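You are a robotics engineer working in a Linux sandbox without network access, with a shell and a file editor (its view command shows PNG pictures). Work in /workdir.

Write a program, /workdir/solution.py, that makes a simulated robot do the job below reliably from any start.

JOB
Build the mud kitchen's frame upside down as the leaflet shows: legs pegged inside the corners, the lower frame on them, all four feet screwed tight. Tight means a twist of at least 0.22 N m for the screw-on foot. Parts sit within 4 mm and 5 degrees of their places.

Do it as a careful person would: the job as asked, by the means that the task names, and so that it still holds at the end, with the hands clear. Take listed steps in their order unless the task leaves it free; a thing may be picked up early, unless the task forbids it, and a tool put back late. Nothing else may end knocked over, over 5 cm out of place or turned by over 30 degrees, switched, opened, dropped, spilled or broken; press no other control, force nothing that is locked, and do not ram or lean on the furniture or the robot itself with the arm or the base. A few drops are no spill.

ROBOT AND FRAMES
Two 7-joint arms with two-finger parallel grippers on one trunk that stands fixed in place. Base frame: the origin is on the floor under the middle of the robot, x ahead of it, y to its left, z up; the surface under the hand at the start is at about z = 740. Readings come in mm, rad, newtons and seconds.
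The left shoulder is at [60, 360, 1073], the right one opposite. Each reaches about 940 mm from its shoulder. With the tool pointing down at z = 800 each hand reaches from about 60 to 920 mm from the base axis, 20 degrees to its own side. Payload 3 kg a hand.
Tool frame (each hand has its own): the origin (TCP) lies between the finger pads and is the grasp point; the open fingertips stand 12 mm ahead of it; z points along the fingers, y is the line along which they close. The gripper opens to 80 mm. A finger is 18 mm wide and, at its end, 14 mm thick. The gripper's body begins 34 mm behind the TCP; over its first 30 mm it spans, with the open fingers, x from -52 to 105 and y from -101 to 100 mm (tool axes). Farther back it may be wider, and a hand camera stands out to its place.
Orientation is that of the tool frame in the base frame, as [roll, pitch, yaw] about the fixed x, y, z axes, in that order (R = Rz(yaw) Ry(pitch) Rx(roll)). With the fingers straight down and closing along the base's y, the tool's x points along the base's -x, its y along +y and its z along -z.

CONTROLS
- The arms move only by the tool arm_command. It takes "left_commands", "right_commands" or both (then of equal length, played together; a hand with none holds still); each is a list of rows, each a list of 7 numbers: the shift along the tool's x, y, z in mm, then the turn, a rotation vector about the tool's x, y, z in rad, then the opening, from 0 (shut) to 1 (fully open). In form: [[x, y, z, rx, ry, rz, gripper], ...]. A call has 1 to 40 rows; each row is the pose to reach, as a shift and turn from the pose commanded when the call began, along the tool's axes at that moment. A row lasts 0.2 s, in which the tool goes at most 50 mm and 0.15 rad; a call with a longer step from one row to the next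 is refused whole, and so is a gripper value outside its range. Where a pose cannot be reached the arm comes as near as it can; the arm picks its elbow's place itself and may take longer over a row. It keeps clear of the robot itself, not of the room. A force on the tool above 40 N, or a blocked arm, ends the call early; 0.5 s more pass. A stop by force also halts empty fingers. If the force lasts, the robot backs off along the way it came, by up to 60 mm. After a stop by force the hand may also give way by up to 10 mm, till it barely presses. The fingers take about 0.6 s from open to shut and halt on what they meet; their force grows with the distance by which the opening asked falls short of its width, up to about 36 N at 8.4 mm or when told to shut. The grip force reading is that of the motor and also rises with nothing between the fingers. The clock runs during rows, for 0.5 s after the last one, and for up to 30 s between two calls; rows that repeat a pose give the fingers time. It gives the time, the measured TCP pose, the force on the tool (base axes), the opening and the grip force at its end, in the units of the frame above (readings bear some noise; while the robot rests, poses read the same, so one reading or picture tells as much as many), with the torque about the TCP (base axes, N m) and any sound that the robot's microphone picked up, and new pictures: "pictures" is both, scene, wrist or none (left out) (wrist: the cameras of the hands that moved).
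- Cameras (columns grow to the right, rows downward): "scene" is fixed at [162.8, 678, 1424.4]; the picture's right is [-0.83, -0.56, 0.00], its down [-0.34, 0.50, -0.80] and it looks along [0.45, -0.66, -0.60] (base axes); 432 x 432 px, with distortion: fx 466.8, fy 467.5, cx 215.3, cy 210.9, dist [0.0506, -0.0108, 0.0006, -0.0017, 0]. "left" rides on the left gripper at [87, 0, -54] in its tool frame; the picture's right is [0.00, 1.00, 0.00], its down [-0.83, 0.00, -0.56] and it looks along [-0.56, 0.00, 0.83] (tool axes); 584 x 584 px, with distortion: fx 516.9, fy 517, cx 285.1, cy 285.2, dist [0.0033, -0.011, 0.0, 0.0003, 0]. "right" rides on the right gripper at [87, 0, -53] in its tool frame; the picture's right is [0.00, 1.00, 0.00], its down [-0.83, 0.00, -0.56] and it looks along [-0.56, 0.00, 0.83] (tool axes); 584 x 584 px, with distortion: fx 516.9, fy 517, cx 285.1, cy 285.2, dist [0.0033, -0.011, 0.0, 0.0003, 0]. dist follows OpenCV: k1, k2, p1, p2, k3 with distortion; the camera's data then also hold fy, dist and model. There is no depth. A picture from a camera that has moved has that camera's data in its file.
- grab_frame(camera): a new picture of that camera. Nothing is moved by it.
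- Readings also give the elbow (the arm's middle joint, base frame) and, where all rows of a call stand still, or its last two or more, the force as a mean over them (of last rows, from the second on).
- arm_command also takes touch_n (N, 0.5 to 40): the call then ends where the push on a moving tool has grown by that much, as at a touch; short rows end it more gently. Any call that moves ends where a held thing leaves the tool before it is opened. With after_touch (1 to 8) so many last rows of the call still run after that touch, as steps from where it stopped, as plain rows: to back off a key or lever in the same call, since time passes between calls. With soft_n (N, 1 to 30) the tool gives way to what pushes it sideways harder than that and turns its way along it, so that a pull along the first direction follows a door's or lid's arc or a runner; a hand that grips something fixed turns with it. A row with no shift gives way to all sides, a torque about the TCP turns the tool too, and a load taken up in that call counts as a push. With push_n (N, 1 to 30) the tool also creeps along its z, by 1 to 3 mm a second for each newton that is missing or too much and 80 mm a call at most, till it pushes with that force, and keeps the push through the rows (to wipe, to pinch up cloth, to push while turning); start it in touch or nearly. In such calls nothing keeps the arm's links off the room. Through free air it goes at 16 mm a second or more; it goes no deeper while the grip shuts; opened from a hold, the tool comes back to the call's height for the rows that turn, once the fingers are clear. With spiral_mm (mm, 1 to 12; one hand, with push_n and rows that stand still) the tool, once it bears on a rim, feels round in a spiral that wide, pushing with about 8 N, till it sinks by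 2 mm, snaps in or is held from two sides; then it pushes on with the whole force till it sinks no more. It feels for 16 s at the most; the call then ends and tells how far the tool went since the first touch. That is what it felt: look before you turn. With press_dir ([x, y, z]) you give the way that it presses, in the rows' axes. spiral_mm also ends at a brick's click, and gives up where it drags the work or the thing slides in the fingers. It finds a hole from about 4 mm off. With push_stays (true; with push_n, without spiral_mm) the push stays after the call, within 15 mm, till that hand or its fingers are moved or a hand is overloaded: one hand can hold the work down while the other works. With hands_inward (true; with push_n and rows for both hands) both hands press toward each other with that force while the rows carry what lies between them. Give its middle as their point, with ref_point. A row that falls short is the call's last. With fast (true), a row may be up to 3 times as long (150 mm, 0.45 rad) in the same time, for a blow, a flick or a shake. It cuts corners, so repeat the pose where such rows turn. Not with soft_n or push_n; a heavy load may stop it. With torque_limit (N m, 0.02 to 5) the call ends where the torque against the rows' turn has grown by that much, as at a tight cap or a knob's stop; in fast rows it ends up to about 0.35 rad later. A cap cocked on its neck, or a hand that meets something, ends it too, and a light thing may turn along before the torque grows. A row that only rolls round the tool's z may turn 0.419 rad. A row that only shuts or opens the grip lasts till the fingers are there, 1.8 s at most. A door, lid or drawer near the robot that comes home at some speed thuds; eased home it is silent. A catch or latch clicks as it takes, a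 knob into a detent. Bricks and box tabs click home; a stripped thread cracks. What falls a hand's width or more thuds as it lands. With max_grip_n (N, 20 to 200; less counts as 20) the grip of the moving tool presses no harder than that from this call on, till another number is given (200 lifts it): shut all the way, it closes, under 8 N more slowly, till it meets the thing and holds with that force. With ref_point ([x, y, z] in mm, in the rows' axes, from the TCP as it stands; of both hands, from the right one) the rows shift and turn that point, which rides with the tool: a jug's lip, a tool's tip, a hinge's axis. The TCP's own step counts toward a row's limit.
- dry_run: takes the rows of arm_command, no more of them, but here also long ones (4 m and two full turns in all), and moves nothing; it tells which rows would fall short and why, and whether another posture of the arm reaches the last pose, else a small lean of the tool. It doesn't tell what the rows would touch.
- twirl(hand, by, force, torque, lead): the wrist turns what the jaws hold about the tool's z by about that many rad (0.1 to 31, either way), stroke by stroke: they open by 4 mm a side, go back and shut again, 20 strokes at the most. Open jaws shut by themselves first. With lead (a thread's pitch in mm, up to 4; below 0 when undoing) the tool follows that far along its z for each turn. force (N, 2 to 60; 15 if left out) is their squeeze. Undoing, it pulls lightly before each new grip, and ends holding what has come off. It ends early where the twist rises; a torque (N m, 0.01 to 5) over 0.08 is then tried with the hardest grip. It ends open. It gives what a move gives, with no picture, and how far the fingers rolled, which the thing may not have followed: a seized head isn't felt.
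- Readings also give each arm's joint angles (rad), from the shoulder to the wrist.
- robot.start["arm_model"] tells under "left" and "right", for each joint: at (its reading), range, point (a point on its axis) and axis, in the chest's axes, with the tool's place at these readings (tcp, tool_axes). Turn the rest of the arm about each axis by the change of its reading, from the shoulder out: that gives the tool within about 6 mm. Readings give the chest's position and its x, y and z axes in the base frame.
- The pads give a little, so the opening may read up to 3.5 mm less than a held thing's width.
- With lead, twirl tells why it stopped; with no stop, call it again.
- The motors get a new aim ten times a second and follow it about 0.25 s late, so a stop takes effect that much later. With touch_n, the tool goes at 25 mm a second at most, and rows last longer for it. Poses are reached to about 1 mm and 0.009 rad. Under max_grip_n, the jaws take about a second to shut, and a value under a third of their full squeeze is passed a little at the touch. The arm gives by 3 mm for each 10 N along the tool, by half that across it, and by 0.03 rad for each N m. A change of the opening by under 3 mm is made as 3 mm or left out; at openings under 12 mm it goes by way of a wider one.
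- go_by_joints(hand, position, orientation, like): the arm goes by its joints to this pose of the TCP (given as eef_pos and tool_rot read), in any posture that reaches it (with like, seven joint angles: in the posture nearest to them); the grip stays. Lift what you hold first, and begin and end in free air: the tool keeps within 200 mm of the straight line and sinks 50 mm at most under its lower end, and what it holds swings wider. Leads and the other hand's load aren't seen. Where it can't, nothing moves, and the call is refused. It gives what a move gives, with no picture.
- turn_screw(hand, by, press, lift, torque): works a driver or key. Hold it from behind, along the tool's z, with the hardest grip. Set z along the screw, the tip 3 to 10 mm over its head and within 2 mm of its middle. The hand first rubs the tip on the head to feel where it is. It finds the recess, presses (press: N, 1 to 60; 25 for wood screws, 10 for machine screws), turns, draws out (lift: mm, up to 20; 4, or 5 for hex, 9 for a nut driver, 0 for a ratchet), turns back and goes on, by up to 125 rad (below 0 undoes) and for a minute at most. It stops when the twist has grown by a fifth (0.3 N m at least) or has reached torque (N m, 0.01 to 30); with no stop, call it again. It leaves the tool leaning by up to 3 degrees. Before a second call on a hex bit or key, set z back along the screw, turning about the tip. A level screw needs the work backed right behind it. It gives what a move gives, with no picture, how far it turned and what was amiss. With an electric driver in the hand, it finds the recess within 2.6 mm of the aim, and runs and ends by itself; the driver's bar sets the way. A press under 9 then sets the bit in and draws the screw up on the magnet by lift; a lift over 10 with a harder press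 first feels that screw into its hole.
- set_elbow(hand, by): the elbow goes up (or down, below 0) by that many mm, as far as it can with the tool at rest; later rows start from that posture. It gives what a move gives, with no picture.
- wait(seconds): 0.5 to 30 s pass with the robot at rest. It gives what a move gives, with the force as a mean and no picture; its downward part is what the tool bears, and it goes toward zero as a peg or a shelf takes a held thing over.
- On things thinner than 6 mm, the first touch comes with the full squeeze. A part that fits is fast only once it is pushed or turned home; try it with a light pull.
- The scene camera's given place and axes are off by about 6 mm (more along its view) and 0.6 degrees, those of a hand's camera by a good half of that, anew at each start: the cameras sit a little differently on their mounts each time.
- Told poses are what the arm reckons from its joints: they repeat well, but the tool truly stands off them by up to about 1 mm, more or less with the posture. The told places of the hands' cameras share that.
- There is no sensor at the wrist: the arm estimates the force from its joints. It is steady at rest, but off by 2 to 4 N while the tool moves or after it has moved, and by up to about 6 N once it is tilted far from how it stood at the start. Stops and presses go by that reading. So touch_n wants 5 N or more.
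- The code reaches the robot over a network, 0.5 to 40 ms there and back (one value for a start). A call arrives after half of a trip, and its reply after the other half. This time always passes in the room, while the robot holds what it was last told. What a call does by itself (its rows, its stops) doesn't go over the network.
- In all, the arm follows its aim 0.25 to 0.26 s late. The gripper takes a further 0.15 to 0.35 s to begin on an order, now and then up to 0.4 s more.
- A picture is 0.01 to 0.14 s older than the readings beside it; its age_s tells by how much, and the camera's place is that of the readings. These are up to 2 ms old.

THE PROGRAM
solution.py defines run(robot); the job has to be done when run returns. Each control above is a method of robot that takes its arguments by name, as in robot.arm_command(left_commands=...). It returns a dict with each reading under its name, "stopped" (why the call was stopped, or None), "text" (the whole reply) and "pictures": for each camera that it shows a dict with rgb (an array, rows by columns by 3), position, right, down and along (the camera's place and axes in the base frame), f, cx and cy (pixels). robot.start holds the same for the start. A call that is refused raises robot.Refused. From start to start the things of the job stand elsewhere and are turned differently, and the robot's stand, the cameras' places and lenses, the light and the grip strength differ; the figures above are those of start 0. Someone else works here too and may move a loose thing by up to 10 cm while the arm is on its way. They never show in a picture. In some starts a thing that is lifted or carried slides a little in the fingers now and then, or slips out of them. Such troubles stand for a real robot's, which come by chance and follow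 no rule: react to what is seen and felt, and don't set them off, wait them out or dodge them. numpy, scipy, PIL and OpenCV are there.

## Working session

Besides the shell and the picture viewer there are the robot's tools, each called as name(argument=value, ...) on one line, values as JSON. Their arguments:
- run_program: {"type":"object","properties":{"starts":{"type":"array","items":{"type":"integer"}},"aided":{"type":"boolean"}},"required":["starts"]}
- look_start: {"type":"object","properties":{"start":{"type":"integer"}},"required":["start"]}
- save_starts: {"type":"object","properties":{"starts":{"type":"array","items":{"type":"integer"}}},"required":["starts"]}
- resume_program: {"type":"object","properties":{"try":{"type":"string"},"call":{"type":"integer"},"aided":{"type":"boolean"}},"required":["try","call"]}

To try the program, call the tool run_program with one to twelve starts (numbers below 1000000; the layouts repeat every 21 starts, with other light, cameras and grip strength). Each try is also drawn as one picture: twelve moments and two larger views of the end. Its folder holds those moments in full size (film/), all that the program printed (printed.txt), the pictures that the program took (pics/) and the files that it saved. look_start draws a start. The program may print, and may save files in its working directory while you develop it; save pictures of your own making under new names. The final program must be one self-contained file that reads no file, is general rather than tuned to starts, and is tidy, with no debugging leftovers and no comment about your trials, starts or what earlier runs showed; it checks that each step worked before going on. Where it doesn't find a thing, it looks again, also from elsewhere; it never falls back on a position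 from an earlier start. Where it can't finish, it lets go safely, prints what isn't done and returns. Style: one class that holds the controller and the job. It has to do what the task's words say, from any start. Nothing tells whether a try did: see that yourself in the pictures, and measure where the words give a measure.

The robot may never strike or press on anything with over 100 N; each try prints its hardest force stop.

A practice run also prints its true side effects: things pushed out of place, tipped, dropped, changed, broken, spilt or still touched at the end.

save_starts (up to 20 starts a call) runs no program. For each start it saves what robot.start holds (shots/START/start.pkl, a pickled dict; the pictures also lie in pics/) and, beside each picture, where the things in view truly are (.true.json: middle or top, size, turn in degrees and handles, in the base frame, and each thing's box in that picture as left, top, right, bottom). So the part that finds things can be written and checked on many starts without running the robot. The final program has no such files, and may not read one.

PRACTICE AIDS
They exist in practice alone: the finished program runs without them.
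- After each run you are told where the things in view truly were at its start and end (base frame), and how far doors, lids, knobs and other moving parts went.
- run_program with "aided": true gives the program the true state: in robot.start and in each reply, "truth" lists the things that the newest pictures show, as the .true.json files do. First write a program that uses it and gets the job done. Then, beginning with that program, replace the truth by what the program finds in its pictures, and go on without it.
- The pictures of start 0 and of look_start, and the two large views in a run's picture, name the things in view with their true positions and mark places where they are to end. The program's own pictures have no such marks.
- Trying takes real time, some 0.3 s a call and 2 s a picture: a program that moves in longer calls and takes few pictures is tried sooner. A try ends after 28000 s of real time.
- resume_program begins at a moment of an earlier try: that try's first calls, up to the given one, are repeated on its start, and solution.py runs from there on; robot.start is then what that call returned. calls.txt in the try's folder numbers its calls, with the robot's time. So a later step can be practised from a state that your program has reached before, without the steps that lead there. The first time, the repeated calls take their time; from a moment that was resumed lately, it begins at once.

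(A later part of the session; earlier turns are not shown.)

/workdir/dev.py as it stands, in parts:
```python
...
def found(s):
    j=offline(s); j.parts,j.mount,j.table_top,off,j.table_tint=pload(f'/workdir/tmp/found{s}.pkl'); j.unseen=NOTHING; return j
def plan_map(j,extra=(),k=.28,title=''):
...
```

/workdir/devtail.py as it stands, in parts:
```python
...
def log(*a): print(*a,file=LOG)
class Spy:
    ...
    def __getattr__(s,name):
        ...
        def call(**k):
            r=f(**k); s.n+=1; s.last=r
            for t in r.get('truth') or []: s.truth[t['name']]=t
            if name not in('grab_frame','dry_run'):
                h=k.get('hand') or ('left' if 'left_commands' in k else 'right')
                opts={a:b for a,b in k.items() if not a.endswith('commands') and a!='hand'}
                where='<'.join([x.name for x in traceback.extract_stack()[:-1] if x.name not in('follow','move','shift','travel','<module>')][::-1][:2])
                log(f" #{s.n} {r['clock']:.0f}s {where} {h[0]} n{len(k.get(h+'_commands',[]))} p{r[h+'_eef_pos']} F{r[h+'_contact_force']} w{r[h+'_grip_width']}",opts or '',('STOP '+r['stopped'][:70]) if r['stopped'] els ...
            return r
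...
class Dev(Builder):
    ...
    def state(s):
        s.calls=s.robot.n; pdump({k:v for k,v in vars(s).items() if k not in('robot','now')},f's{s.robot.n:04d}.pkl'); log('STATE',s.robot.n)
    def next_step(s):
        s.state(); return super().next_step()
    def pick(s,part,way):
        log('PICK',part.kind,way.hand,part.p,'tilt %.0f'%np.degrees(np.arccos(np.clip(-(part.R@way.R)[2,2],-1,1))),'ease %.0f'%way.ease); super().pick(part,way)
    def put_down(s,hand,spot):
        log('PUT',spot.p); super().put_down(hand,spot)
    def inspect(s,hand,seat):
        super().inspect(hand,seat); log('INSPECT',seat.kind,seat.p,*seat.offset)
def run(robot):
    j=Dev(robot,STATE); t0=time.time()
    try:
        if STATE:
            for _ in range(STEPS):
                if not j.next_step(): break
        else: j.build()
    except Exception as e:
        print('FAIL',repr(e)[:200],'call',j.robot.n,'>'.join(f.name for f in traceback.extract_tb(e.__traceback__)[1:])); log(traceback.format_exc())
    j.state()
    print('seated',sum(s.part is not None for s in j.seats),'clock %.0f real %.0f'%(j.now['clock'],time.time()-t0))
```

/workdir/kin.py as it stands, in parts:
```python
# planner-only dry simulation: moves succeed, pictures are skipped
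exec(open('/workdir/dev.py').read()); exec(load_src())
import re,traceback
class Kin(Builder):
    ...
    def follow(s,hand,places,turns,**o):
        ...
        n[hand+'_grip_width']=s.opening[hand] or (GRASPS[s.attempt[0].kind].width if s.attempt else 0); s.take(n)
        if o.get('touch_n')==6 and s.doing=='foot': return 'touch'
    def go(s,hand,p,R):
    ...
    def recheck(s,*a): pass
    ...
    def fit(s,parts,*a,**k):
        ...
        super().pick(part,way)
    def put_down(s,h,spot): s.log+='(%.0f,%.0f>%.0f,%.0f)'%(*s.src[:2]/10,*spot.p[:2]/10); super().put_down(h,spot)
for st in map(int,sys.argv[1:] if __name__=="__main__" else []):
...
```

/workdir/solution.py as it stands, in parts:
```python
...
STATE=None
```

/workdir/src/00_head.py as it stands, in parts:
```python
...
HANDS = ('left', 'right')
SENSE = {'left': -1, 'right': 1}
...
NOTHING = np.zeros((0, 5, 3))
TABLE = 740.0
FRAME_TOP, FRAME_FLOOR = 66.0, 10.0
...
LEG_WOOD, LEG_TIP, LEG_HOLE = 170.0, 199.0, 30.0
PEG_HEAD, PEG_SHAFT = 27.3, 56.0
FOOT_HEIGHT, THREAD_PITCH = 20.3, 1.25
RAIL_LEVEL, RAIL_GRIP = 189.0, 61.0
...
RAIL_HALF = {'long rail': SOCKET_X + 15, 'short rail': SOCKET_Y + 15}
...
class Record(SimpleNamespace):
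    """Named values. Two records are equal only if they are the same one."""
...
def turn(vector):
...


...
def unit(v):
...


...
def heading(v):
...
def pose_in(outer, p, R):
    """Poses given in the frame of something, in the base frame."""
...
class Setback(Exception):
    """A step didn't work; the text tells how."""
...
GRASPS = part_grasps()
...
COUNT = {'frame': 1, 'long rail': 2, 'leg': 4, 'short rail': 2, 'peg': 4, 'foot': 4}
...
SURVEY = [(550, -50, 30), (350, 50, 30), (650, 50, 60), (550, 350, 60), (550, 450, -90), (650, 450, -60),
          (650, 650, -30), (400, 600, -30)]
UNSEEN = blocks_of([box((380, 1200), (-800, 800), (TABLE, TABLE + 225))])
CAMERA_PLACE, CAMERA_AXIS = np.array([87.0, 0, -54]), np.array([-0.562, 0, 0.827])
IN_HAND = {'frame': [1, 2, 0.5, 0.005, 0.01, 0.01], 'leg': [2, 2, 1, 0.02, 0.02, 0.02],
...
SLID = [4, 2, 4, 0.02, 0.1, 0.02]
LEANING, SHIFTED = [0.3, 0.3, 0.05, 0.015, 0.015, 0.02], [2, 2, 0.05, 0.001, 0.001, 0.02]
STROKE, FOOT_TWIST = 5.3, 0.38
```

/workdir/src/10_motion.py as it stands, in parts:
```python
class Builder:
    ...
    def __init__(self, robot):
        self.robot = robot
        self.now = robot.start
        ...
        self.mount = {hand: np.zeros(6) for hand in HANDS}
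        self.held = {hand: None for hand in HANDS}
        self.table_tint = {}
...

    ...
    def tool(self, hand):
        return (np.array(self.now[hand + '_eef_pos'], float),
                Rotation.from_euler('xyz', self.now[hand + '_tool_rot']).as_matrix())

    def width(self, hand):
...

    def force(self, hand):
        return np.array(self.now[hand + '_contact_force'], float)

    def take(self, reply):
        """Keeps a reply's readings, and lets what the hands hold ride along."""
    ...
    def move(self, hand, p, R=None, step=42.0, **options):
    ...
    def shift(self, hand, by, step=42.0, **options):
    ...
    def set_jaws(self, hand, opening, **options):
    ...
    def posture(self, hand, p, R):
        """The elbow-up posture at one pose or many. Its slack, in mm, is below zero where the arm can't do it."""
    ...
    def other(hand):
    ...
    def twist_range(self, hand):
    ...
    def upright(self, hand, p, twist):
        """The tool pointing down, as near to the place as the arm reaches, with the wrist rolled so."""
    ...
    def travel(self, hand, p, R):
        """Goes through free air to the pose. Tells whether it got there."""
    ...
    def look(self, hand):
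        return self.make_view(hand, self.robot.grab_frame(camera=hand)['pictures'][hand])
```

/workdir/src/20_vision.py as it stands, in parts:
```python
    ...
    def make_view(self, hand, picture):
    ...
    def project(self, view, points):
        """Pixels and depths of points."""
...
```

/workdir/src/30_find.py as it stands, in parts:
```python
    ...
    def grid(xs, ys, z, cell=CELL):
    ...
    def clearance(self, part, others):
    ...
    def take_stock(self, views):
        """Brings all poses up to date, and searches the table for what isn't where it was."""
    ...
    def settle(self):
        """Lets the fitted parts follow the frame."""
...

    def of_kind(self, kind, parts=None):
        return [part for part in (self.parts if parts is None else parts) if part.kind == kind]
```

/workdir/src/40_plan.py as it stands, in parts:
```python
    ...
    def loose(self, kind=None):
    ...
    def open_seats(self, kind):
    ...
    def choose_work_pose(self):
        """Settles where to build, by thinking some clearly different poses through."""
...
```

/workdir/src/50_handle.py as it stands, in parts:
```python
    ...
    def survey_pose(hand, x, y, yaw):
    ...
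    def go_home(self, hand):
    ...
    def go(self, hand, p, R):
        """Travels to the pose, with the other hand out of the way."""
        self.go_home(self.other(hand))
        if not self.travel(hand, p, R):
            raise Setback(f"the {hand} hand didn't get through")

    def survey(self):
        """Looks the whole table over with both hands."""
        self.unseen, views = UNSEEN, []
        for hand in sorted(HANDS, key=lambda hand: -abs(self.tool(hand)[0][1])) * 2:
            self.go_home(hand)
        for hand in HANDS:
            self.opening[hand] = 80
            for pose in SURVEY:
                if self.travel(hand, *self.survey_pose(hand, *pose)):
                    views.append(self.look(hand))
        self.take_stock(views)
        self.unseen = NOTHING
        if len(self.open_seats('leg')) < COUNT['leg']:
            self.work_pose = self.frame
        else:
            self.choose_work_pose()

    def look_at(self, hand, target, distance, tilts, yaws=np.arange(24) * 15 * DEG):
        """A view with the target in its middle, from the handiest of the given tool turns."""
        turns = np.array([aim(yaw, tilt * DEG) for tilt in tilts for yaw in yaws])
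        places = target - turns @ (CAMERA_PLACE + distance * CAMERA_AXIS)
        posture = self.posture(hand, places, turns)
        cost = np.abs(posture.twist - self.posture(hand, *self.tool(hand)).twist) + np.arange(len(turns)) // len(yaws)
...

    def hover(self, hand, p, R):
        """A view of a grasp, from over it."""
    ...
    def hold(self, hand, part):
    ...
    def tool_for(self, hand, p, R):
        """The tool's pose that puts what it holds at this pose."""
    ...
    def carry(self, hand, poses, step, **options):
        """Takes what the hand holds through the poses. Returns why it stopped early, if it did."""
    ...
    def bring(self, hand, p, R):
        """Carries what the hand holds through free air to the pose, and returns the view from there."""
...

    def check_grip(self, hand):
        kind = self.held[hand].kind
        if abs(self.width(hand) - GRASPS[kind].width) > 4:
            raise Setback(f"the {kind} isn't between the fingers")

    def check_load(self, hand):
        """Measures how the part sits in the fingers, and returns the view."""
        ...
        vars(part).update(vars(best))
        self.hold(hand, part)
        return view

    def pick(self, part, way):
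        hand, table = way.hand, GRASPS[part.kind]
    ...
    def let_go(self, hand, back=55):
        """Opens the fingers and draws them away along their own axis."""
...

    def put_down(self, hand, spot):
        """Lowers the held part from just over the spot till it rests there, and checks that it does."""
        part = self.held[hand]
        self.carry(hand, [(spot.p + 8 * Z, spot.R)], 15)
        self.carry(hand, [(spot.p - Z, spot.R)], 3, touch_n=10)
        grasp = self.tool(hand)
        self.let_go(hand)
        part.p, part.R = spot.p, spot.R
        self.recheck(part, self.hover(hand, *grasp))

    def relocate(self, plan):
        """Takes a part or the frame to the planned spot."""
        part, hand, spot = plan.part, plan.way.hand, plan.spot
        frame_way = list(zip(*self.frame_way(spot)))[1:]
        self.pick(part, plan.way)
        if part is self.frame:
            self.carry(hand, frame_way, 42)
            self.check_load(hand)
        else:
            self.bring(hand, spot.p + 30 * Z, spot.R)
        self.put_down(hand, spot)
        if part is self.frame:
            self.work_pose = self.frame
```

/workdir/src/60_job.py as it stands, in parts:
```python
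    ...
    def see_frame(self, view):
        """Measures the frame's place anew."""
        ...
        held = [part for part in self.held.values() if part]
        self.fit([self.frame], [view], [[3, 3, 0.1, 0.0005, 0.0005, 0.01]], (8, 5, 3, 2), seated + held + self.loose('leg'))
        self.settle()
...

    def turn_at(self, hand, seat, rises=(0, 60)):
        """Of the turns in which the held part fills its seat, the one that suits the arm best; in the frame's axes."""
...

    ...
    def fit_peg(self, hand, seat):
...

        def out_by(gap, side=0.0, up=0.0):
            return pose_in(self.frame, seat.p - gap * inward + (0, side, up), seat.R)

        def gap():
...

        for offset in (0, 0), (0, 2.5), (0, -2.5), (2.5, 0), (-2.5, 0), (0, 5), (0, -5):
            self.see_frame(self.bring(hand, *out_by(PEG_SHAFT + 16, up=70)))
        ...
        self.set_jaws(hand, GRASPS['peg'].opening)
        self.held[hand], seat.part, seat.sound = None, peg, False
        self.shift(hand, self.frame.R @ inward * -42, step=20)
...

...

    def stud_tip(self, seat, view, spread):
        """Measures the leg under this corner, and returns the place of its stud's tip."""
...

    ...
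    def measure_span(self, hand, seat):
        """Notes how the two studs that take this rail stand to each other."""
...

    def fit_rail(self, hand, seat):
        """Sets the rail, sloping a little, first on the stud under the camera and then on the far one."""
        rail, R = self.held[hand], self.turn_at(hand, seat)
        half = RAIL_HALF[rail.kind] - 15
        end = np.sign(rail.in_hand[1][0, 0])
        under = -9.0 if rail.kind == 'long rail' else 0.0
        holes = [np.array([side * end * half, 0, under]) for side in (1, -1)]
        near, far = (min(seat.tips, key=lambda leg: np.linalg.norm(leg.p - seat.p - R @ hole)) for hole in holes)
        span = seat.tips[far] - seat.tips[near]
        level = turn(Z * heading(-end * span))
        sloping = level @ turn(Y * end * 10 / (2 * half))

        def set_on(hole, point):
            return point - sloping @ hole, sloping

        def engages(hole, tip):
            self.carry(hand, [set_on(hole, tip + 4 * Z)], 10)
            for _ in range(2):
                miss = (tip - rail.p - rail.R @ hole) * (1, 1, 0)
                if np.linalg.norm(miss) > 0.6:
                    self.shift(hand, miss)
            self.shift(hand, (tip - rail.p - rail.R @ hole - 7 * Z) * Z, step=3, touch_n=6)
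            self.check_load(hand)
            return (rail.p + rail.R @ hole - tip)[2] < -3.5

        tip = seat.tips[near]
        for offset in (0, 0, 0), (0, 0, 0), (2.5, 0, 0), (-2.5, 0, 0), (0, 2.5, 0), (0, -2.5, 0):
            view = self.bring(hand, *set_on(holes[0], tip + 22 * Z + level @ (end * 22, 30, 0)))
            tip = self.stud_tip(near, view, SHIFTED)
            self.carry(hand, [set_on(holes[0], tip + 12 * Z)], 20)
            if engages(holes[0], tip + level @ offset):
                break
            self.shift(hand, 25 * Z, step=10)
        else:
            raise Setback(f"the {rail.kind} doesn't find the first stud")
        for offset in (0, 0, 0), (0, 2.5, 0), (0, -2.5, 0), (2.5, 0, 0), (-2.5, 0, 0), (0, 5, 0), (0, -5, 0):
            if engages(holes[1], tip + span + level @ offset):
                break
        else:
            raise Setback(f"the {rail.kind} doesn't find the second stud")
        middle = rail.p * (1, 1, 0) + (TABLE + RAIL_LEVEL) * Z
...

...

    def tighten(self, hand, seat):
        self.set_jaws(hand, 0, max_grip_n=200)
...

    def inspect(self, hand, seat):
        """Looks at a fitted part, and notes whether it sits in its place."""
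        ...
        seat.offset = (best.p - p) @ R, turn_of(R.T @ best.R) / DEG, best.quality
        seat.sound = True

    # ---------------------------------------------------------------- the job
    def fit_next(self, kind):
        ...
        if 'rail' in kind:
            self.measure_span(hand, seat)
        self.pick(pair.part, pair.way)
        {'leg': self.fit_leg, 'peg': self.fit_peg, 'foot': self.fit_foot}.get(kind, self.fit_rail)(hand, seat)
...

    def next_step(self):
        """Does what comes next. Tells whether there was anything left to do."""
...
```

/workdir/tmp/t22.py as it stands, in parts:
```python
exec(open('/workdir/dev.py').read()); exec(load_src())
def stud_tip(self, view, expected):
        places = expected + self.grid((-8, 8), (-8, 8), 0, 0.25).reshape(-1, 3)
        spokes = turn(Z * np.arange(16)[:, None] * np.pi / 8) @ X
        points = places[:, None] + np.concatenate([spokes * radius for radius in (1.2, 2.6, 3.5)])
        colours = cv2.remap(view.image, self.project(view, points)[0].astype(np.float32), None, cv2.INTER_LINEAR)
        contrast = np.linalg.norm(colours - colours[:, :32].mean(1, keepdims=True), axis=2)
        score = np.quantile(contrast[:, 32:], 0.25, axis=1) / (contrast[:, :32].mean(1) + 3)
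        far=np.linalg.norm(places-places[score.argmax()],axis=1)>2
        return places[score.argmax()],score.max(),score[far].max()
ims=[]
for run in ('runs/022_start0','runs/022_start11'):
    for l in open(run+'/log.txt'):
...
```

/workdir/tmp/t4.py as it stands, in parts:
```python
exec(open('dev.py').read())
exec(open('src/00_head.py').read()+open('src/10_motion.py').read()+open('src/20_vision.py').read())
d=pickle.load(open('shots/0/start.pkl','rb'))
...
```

View /workdir/tmp/a.png

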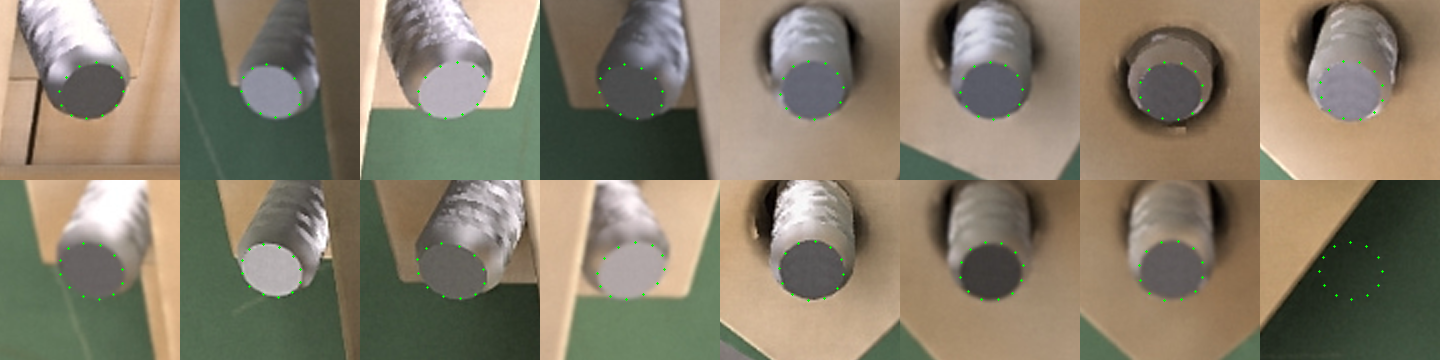

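```bash
cd /workdir; python3 - <<'E'
s=open('src/00_head.py').read()
s=s.replace("np.array([87.0, 0, -54])","np.array([86.6, 0, -53.5])")
s=s.replace("LEANING, SHIFTED = [0.3, 0.3, 0.05, 0.015, 0.015, 0.02], [2, 2, 0.05, 0.001, 0.001, 0.02]\n",
"PROBES = 2.2 * np.array([(0, 0, 0), (1, 0, 0), (-1, 0, 0), (0, 1, 0), (0, -1, 0), (1, 1, 0), (-1, -1, 0), (1, -1, 0),\n                         (-1, 1, 0), (0, 2, 0), (0, -2, 0)])\n")
open('src/00_head.py','w').write(s)

s=open('src/10_motion.py').read()
s=s.replace("        self.held = {","        self.bias = {hand: np.zeros(3) for hand in HANDS}\n        self.held = {")
s=s.replace("return (np.array(self.now[hand + '_eef_pos'], float),","return (self.now[hand + '_eef_pos'] + self.bias[hand],")
s=s.replace('''    def force(self, hand):
        return np.array(self.now[hand + '_contact_force'], float)

''','')
s=s.replace('''        return self.make_view(hand, self.robot.grab_frame(camera=hand)['pictures'][hand])
''','''        """Takes a picture, and brings the hand's readings into line with the camera's told place."""
        view = self.make_view(hand, self.robot.grab_frame(camera=hand)['pictures'][hand])
        p, R = self.tool(hand)
        self.bias[hand] += 0.25 * (view.told_p - p - R @ CAMERA_PLACE)
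        return view
''')
open('src/10_motion.py','w').write(s)

s=open('src/30_find.py').read()
s=s.replace("    def of_kind(self",'''    def stud_tip(self, view, expected):
        """Finds a stud's flat end near where it is expected: an even disc that differs from all around it."""
        places = expected + self.grid((-10, 10), (-10, 10), 0, 0.25).reshape(-1, 3)
        spokes = turn(Z * np.arange(16)[:, None] * np.pi / 8) @ X
        points = places[:, None] + np.concatenate([spokes * radius for radius in (1.2, 2.6, 3.5)])
        colours = cv2.remap(view.image, self.project(view, points)[0].astype(np.float32), None, cv2.INTER_LINEAR)
        contrast = np.linalg.norm(colours - colours[:, :32].mean(1, keepdims=True), axis=2)
        score = np.quantile(contrast[:, 32:], 0.25, axis=1) / (contrast[:, :32].mean(1) + 3)
        return places[score.argmax()] if score.max() > 2.3 else expected

    def of_kind(self''')
open('src/30_find.py','w').write(s)

s=open('src/50_handle.py').read()
a=s.index("    def survey(self)"); b=s.index("    def look_at")
s=s[:a]+'''    def survey(self):
        """Looks the whole table over with both hands, and from other places too if something isn't found."""
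        self.unseen, views = UNSEEN, []
        for hand in sorted(HANDS, key=lambda hand: -abs(self.tool(hand)[0][1])) * 2:
            self.go_home(hand)
        for aside in (0, 60, -60):
            for hand in HANDS:
                self.opening[hand] = 80
                for x, y, yaw in SURVEY:
                    if self.travel(hand, *self.survey_pose(hand, x + aside, y - abs(aside), yaw + aside / 2)):
                        views.append(self.look(hand))
                self.go_home(hand)
            self.take_stock(views)
            if all(len(self.of_kind(kind)) == count for kind, count in COUNT.items()):
                break
        self.unseen = NOTHING
        if len(self.open_seats('leg')) < COUNT['leg']:
            self.work_pose = self.frame
        else:
            self.choose_work_pose()

'''+s[b:]
s=s.replace('''    def check_grip(self, hand):
        kind = self.held[hand].kind
        if abs(self.width(hand) - GRASPS[kind].width) > 4:
            raise Setback(f"the {kind} isn't between the fingers")
''','''    def gripping(self, hand):
        return self.held[hand] is not None and self.width(hand) > GRASPS[self.held[hand].kind].width / 3

    def check_grip(self, hand):
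        kind = self.held[hand].kind
        if abs(self.width(hand) - GRASPS[kind].width) > 4:
            raise Setback(f"the {kind} isn't between the fingers as it should be")
''')
s=s.replace('''        self.go_home(self.other(hand))
        if not self.travel(hand, p, R):
            raise Setback(f"the {hand} hand didn't get through")
''','''        self.go_home(self.other(hand))
        arrived = self.travel(hand, p, R)
        if self.held[hand]:
            self.check_grip(hand)
        if not arrived:
            raise Setback(f"the {hand} hand didn't get through")
''')
s=s.replace('''        self.hold(hand, part)
        self.check_grip(hand)
''','''        self.hold(hand, part)
        part.origin = Record(p=part.p, R=part.R)
        self.check_grip(hand)
''')
a=s.index("    def put_down"); b=s.index("    def relocate")
s=s[:a]+'''    def put_down(self, hand, spot):
        """Lowers the held part from just over the spot till it rests there, and checks that it does."""
        part = self.held[hand]
        self.move(hand, *self.tool_for(hand, spot.p - Z, spot.R), step=4, touch_n=10)
        grasp = self.tool(hand)
        self.let_go(hand)
        part.p, part.R = spot.p, spot.R
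        self.recheck(part, self.hover(hand, *grasp))

    def free_hands(self):
        """Puts what the hands still hold back where it was taken, and raises them clear of the work."""
        for hand, part in self.held.items():
            if self.gripping(hand):
                if part.kind == 'peg' and self.clearance(part, [self.frame]) < 3:
                    self.shift(hand, -(PEG_SHAFT + 5) * part.R[:, 0], step=8)
                self.shift(hand, 35 * Z, step=8)
                if self.travel(hand, *self.tool_for(hand, part.origin.p + 30 * Z, part.origin.R)):
                    self.put_down(hand, part.origin)
                elif self.gripping(hand):
                    self.shift(hand, (TABLE - self.tool(hand)[0][2]) * Z, step=5, touch_n=8)
                    self.let_go(hand)
            if self.held[hand]:
                self.parts.remove(part)
                self.held[hand] = None
            p, R = self.tool(hand)
            if p[2] < TABLE + 260:
                self.set_jaws(hand, min(self.width(hand) + 12, 80))
                self.shift(hand, -40 * R[:, 2], step=20)
                twist = np.clip(self.posture(hand, p, R).twist, *(self.twist_range(hand) + (0.5, -0.5)))
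                self.travel(hand, *self.upright(hand, np.r_[p[:2], TABLE + 300], twist))

'''+s[b:]
open('src/50_handle.py','w').write(s)

s=open('src/60_job.py').read()
a=s.index("        self.fit([self.frame], [view], [[3, 3"); b=s.index("    def turn_at")
s=s[:a]+'''        before = self.frame.p, self.frame.R
        for reaches, play in ((8, 5, 3, 2), 3), ((24, 16, 10, 6, 3, 2), 10):
            self.frame.p, self.frame.R = before
            self.fit([self.frame], [view], [[play, play, 0.1, 0.0005, 0.0005, play / 300]], reaches,
                     seated + held + self.loose('leg'))
            self.settle()
            if self.frame.quality > 0.6:
                return
        if self.frame.quality < 0.45:
            raise Setback("the frame isn't where it was")

'''+s[b:]
s=s.replace('''        def out_by(gap, side=0.0, up=0.0):
            return pose_in(self.frame, seat.p - gap * inward + (0, side, up), seat.R)
''','''        def out_by(gap, up=0.0, side=0.0):
            return pose_in(self.frame, seat.p - gap * inward + (0, side, up), seat.R)
''').replace("for offset in (0, 0), (0, 2.5), (0, -2.5), (2.5, 0), (-2.5, 0), (0, 5), (0, -5):","for offset in PROBES[:9, :2]:")
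a=s.index("    def stud_tip"); b=s.index("    def inspect")
s=s[:a]+'''    def fit_rail(self, hand, seat):
        """Sets the rail, sloping a little, first on the stud under the camera and then on the far one."""
        rail, half = self.held[hand], RAIL_HALF[seat.kind] - 15
        middle, level = pose_in(self.frame, seat.p, self.turn_at(hand, seat))
        end = np.sign(rail.in_hand[1][0, 0])
        near, far = (np.array([side * end * half, 0, -9 * (seat.kind == 'long rail')]) for side in (1, -1))
        sloping = level @ turn(Y * end * 10 / (2 * half))

        def set_on(hole, point):
            return point - sloping @ hole, sloping

        def engages(hole, tip):
            self.carry(hand, [set_on(hole, tip + 4 * Z)], 10)
            miss = (tip - rail.p - rail.R @ hole) * (1, 1, 0)
            if np.linalg.norm(miss) > 0.6:
                self.shift(hand, miss)
            self.shift(hand, (tip - rail.p - rail.R @ hole - 7 * Z) * Z, step=3, touch_n=6)
            self.check_load(hand)
            return (rail.p + rail.R @ hole - tip)[2] < -3.5

        tip = middle + level @ (end * half, 0, FRAME_FLOOR + LEG_TIP - RAIL_LEVEL)
        for probe in PROBES[[0, 0, 1, 2, 3, 4]]:
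            tip = self.stud_tip(self.bring(hand, *set_on(near, tip + level @ (end * 22, 30, 22))), tip)
            self.carry(hand, [set_on(near, tip + 12 * Z)], 20)
            if engages(near, tip + level @ probe):
                break
            self.shift(hand, 25 * Z, step=10)
        else:
            raise Setback(f"the {rail.kind} doesn't find the first stud")
        if not any(engages(far, tip + level @ (probe - 2 * end * half * X)) for probe in PROBES):
            raise Setback(f"the {rail.kind} doesn't find the second stud")
        self.carry(hand, [(rail.p - 4 * Z, level)], 4, touch_n=7)
        self.rub_down(hand, seat, self.tool(hand)[0][2] + middle[2] - rail.p[2] - 1)
        self.let_go(hand)

    def rub_down(self, hand, seat, height):
        """Presses a rail down till the tool is at that height, working its shoulders past the other rails' edges."""
        start = self.tool(hand)[0]
        along, outward = self.frame.R @ seat.R[:, 0], self.frame.R @ unit(seat.p * (1, 1, 0))
        for side in (0, 1, -1, 0) if seat.kind == 'short rail' else (0, 0):
            place = (start + 1.8 * side * along + abs(side) * outward)[:2]
            self.move(hand, np.r_[place, max(height, self.tool(hand)[0][2] - 2)], step=2)
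            self.move(hand, np.r_[place, height], step=3, touch_n=7)

    def fit_foot(self, hand, seat):
        """Sets the foot on its stud till a light pull shows that the thread has it, and screws it down."""
        foot = self.held[hand]
        tip = pose_in(self.frame, seat.p * (1, 1, 0) + (FRAME_FLOOR + LEG_TIP) * Z, seat.R)[0]
        facing = self.upright(hand, tip + 15 * Z, self.twist_range(hand)[0] + 0.2)[1]
        R = turn(Z * heading(facing @ foot.in_hand[1][:, 0]))

        def catches(point):
            self.carry(hand, [(point + 12 * Z, R)], 25)
            self.carry(hand, [(point + 3 * Z, R)], 10)
            if not self.carry(hand, [(point - 7 * Z, R)], 2, touch_n=5):
                return False
            self.shift(hand, Z)
            return self.shift(hand, 7 * Z, step=2, touch_n=6)

        for probes in PROBES[:1], PROBES[:5], PROBES:
            tip = self.stud_tip(self.bring(hand, tip + 22 * Z - 45 * facing[:, 0], R), tip)
            if any(catches(tip + facing @ probe) for probe in probes):
                break
            self.shift(hand, 20 * Z, step=10)
        else:
            raise Setback("the foot doesn't catch on its stud")
        axis = np.r_[foot.p[:2], tip[2] + 11]
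        self.held[hand], seat.part = None, foot
        self.set_jaws(hand, 45)
        for stroke in range(7):
            self.move(hand, axis - (stroke + 0.5) * THREAD_PITCH * STROKE / (2 * np.pi) * Z)
            self.roll(hand, self.twist_range(hand)[0] + 0.15 - SENSE[hand] * self.now[hand + '_joint angles'][6])
            self.set_jaws(hand, 0, max_grip_n=20)
            resisted = self.roll(hand, STROKE, torque_limit=0.2)
            self.set_jaws(hand, 45)
            if resisted:
                break
        self.tighten(hand, seat)

    def roll(self, hand, angle, **options):
        count = int(abs(angle) / 0.41) + 1
        rows = [[0, 0, 0, 0, 0, angle * (i + 1) / count, self.opening[hand] / 80] for i in range(count)]
        return self.take(self.robot.arm_command(**{hand + '_commands': rows}, **options))

    def tighten(self, hand, seat):
        """Turns the foot between the open fingers till it takes the twist asked for."""
        self.set_jaws(hand, 0, max_grip_n=200)
        for _ in range(5):
            stopped = self.take(self.robot.twirl(hand=hand, by=12.0, lead=THREAD_PITCH, force=20, torque=FOOT_TWIST))
            if stopped:
                seat.tight = 'torque asked' in stopped
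                break
        self.set_jaws(hand, 55)
        self.shift(hand, 50 * Z, step=25)

'''+s[b:]
s=s.replace("            self.measure_span(hand, seat)\n","            middle = pose_in(self.frame, seat.p, seat.R)[0]\n            self.see_frame(self.look_at(hand, middle, 300, (-10, -25, 5)))\n")
s=s.replace("self.held[hand], seat.part, seat.sound = None, peg, False","self.held[hand], seat.part = None, peg").replace("        seat.sound = True\n","")
open('src/60_job.py','w').write(s)
E
cat > src/70_run.py <<'E'

    def build(self):
        """Works step by step. It looks the table over at first, after each setback and at the end."""
        unsure = True
        for _ in range(MOST_STEPS):
            try:
                if unsure:
                    self.free_hands()
                    self.survey()
                self.attempt = None
                worked = self.next_step()
                if unsure and not worked:
                    break
                unsure = not worked
            except (Setback, self.robot.Refused) as setback:
                print(f'setback: {setback}')
                self.failures.append(self.attempt)
                unsure = True
                if len(self.failures) > MOST_SETBACKS:
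                    break
E
echo "MOST_STEPS, MOST_SETBACKS = 90, 6" >> src/00_head.py; printf '\n\n' >> src/00_head.py
python3 - <<'E'
s=open('/workdir/devtail.py').read()
s=s.replace("    def next_step(s):\n        s.state(); return super().next_step()","""    def next_step(s):
        s.state()
        try: return super().next_step()
        except Exception as e:
            log('SETBACK',s.robot.n,e,'>'.join(f.name for f in traceback.extract_tb(e.__traceback__)[2:])); s.state(); raise
    def stud_tip(s,v,e):
        t=super().stud_tip(v,e); log('    stud',t,t-e); return t
    def rehearse(s,g):
        c=super().rehearse(g); log('REHEARSE',g.p,c); return c""")
s=s.replace("        if STATE:\n            for _ in range(STEPS):\n                if not j.next_step(): break","        if STATE and STEPS:\n            for _ in range(STEPS):\n                if not j.next_step(): break")
s=s.replace("STOP '+r['stopped'][:70]","STOP '+r['stopped'].replace('the force on the tool','F').replace('stopped in ','')[:110]")
open('/workdir/devtail.py','w').write(s)
s=open('/workdir/kin.py').read()
s=s.replace("    def tighten(","    def stud_tip(s,v,e): return e\n    def tighten(").replace("o.get('touch_n')==6","o.get('touch_n') in (5,6)")
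open('/workdir/kin.py','w').write(s)
s=open('/workdir/dev.py').read()
s=s.replace("j.unseen=NOTHING; return j","j.unseen=NOTHING; return j")
E
head -c 300 src/10_motion.py; OMP_NUM_THREADS=1 python3 kin.py 0; bash mk.sh
```

```text
class Builder:
    """The controller and the job."""

    def __init__(self, robot):
        self.robot = robot
        self.now = robot.start
        self.arms = robot.start['arm_model']
        self.shoulder = {hand: np.add(self.arms[hand]['point'][0], robot.start['chest position']) for hand in HA0 4,24,23,4, Lfoo(49,-23>45,-21) Lfoo/30(78,14>78,18) Rfra(68,-17>64,-12) Rleg Lleg Lleg Rleg .. Rfoo Lfoo Lfoo Rfoo | 344s 92pics cpu13
```

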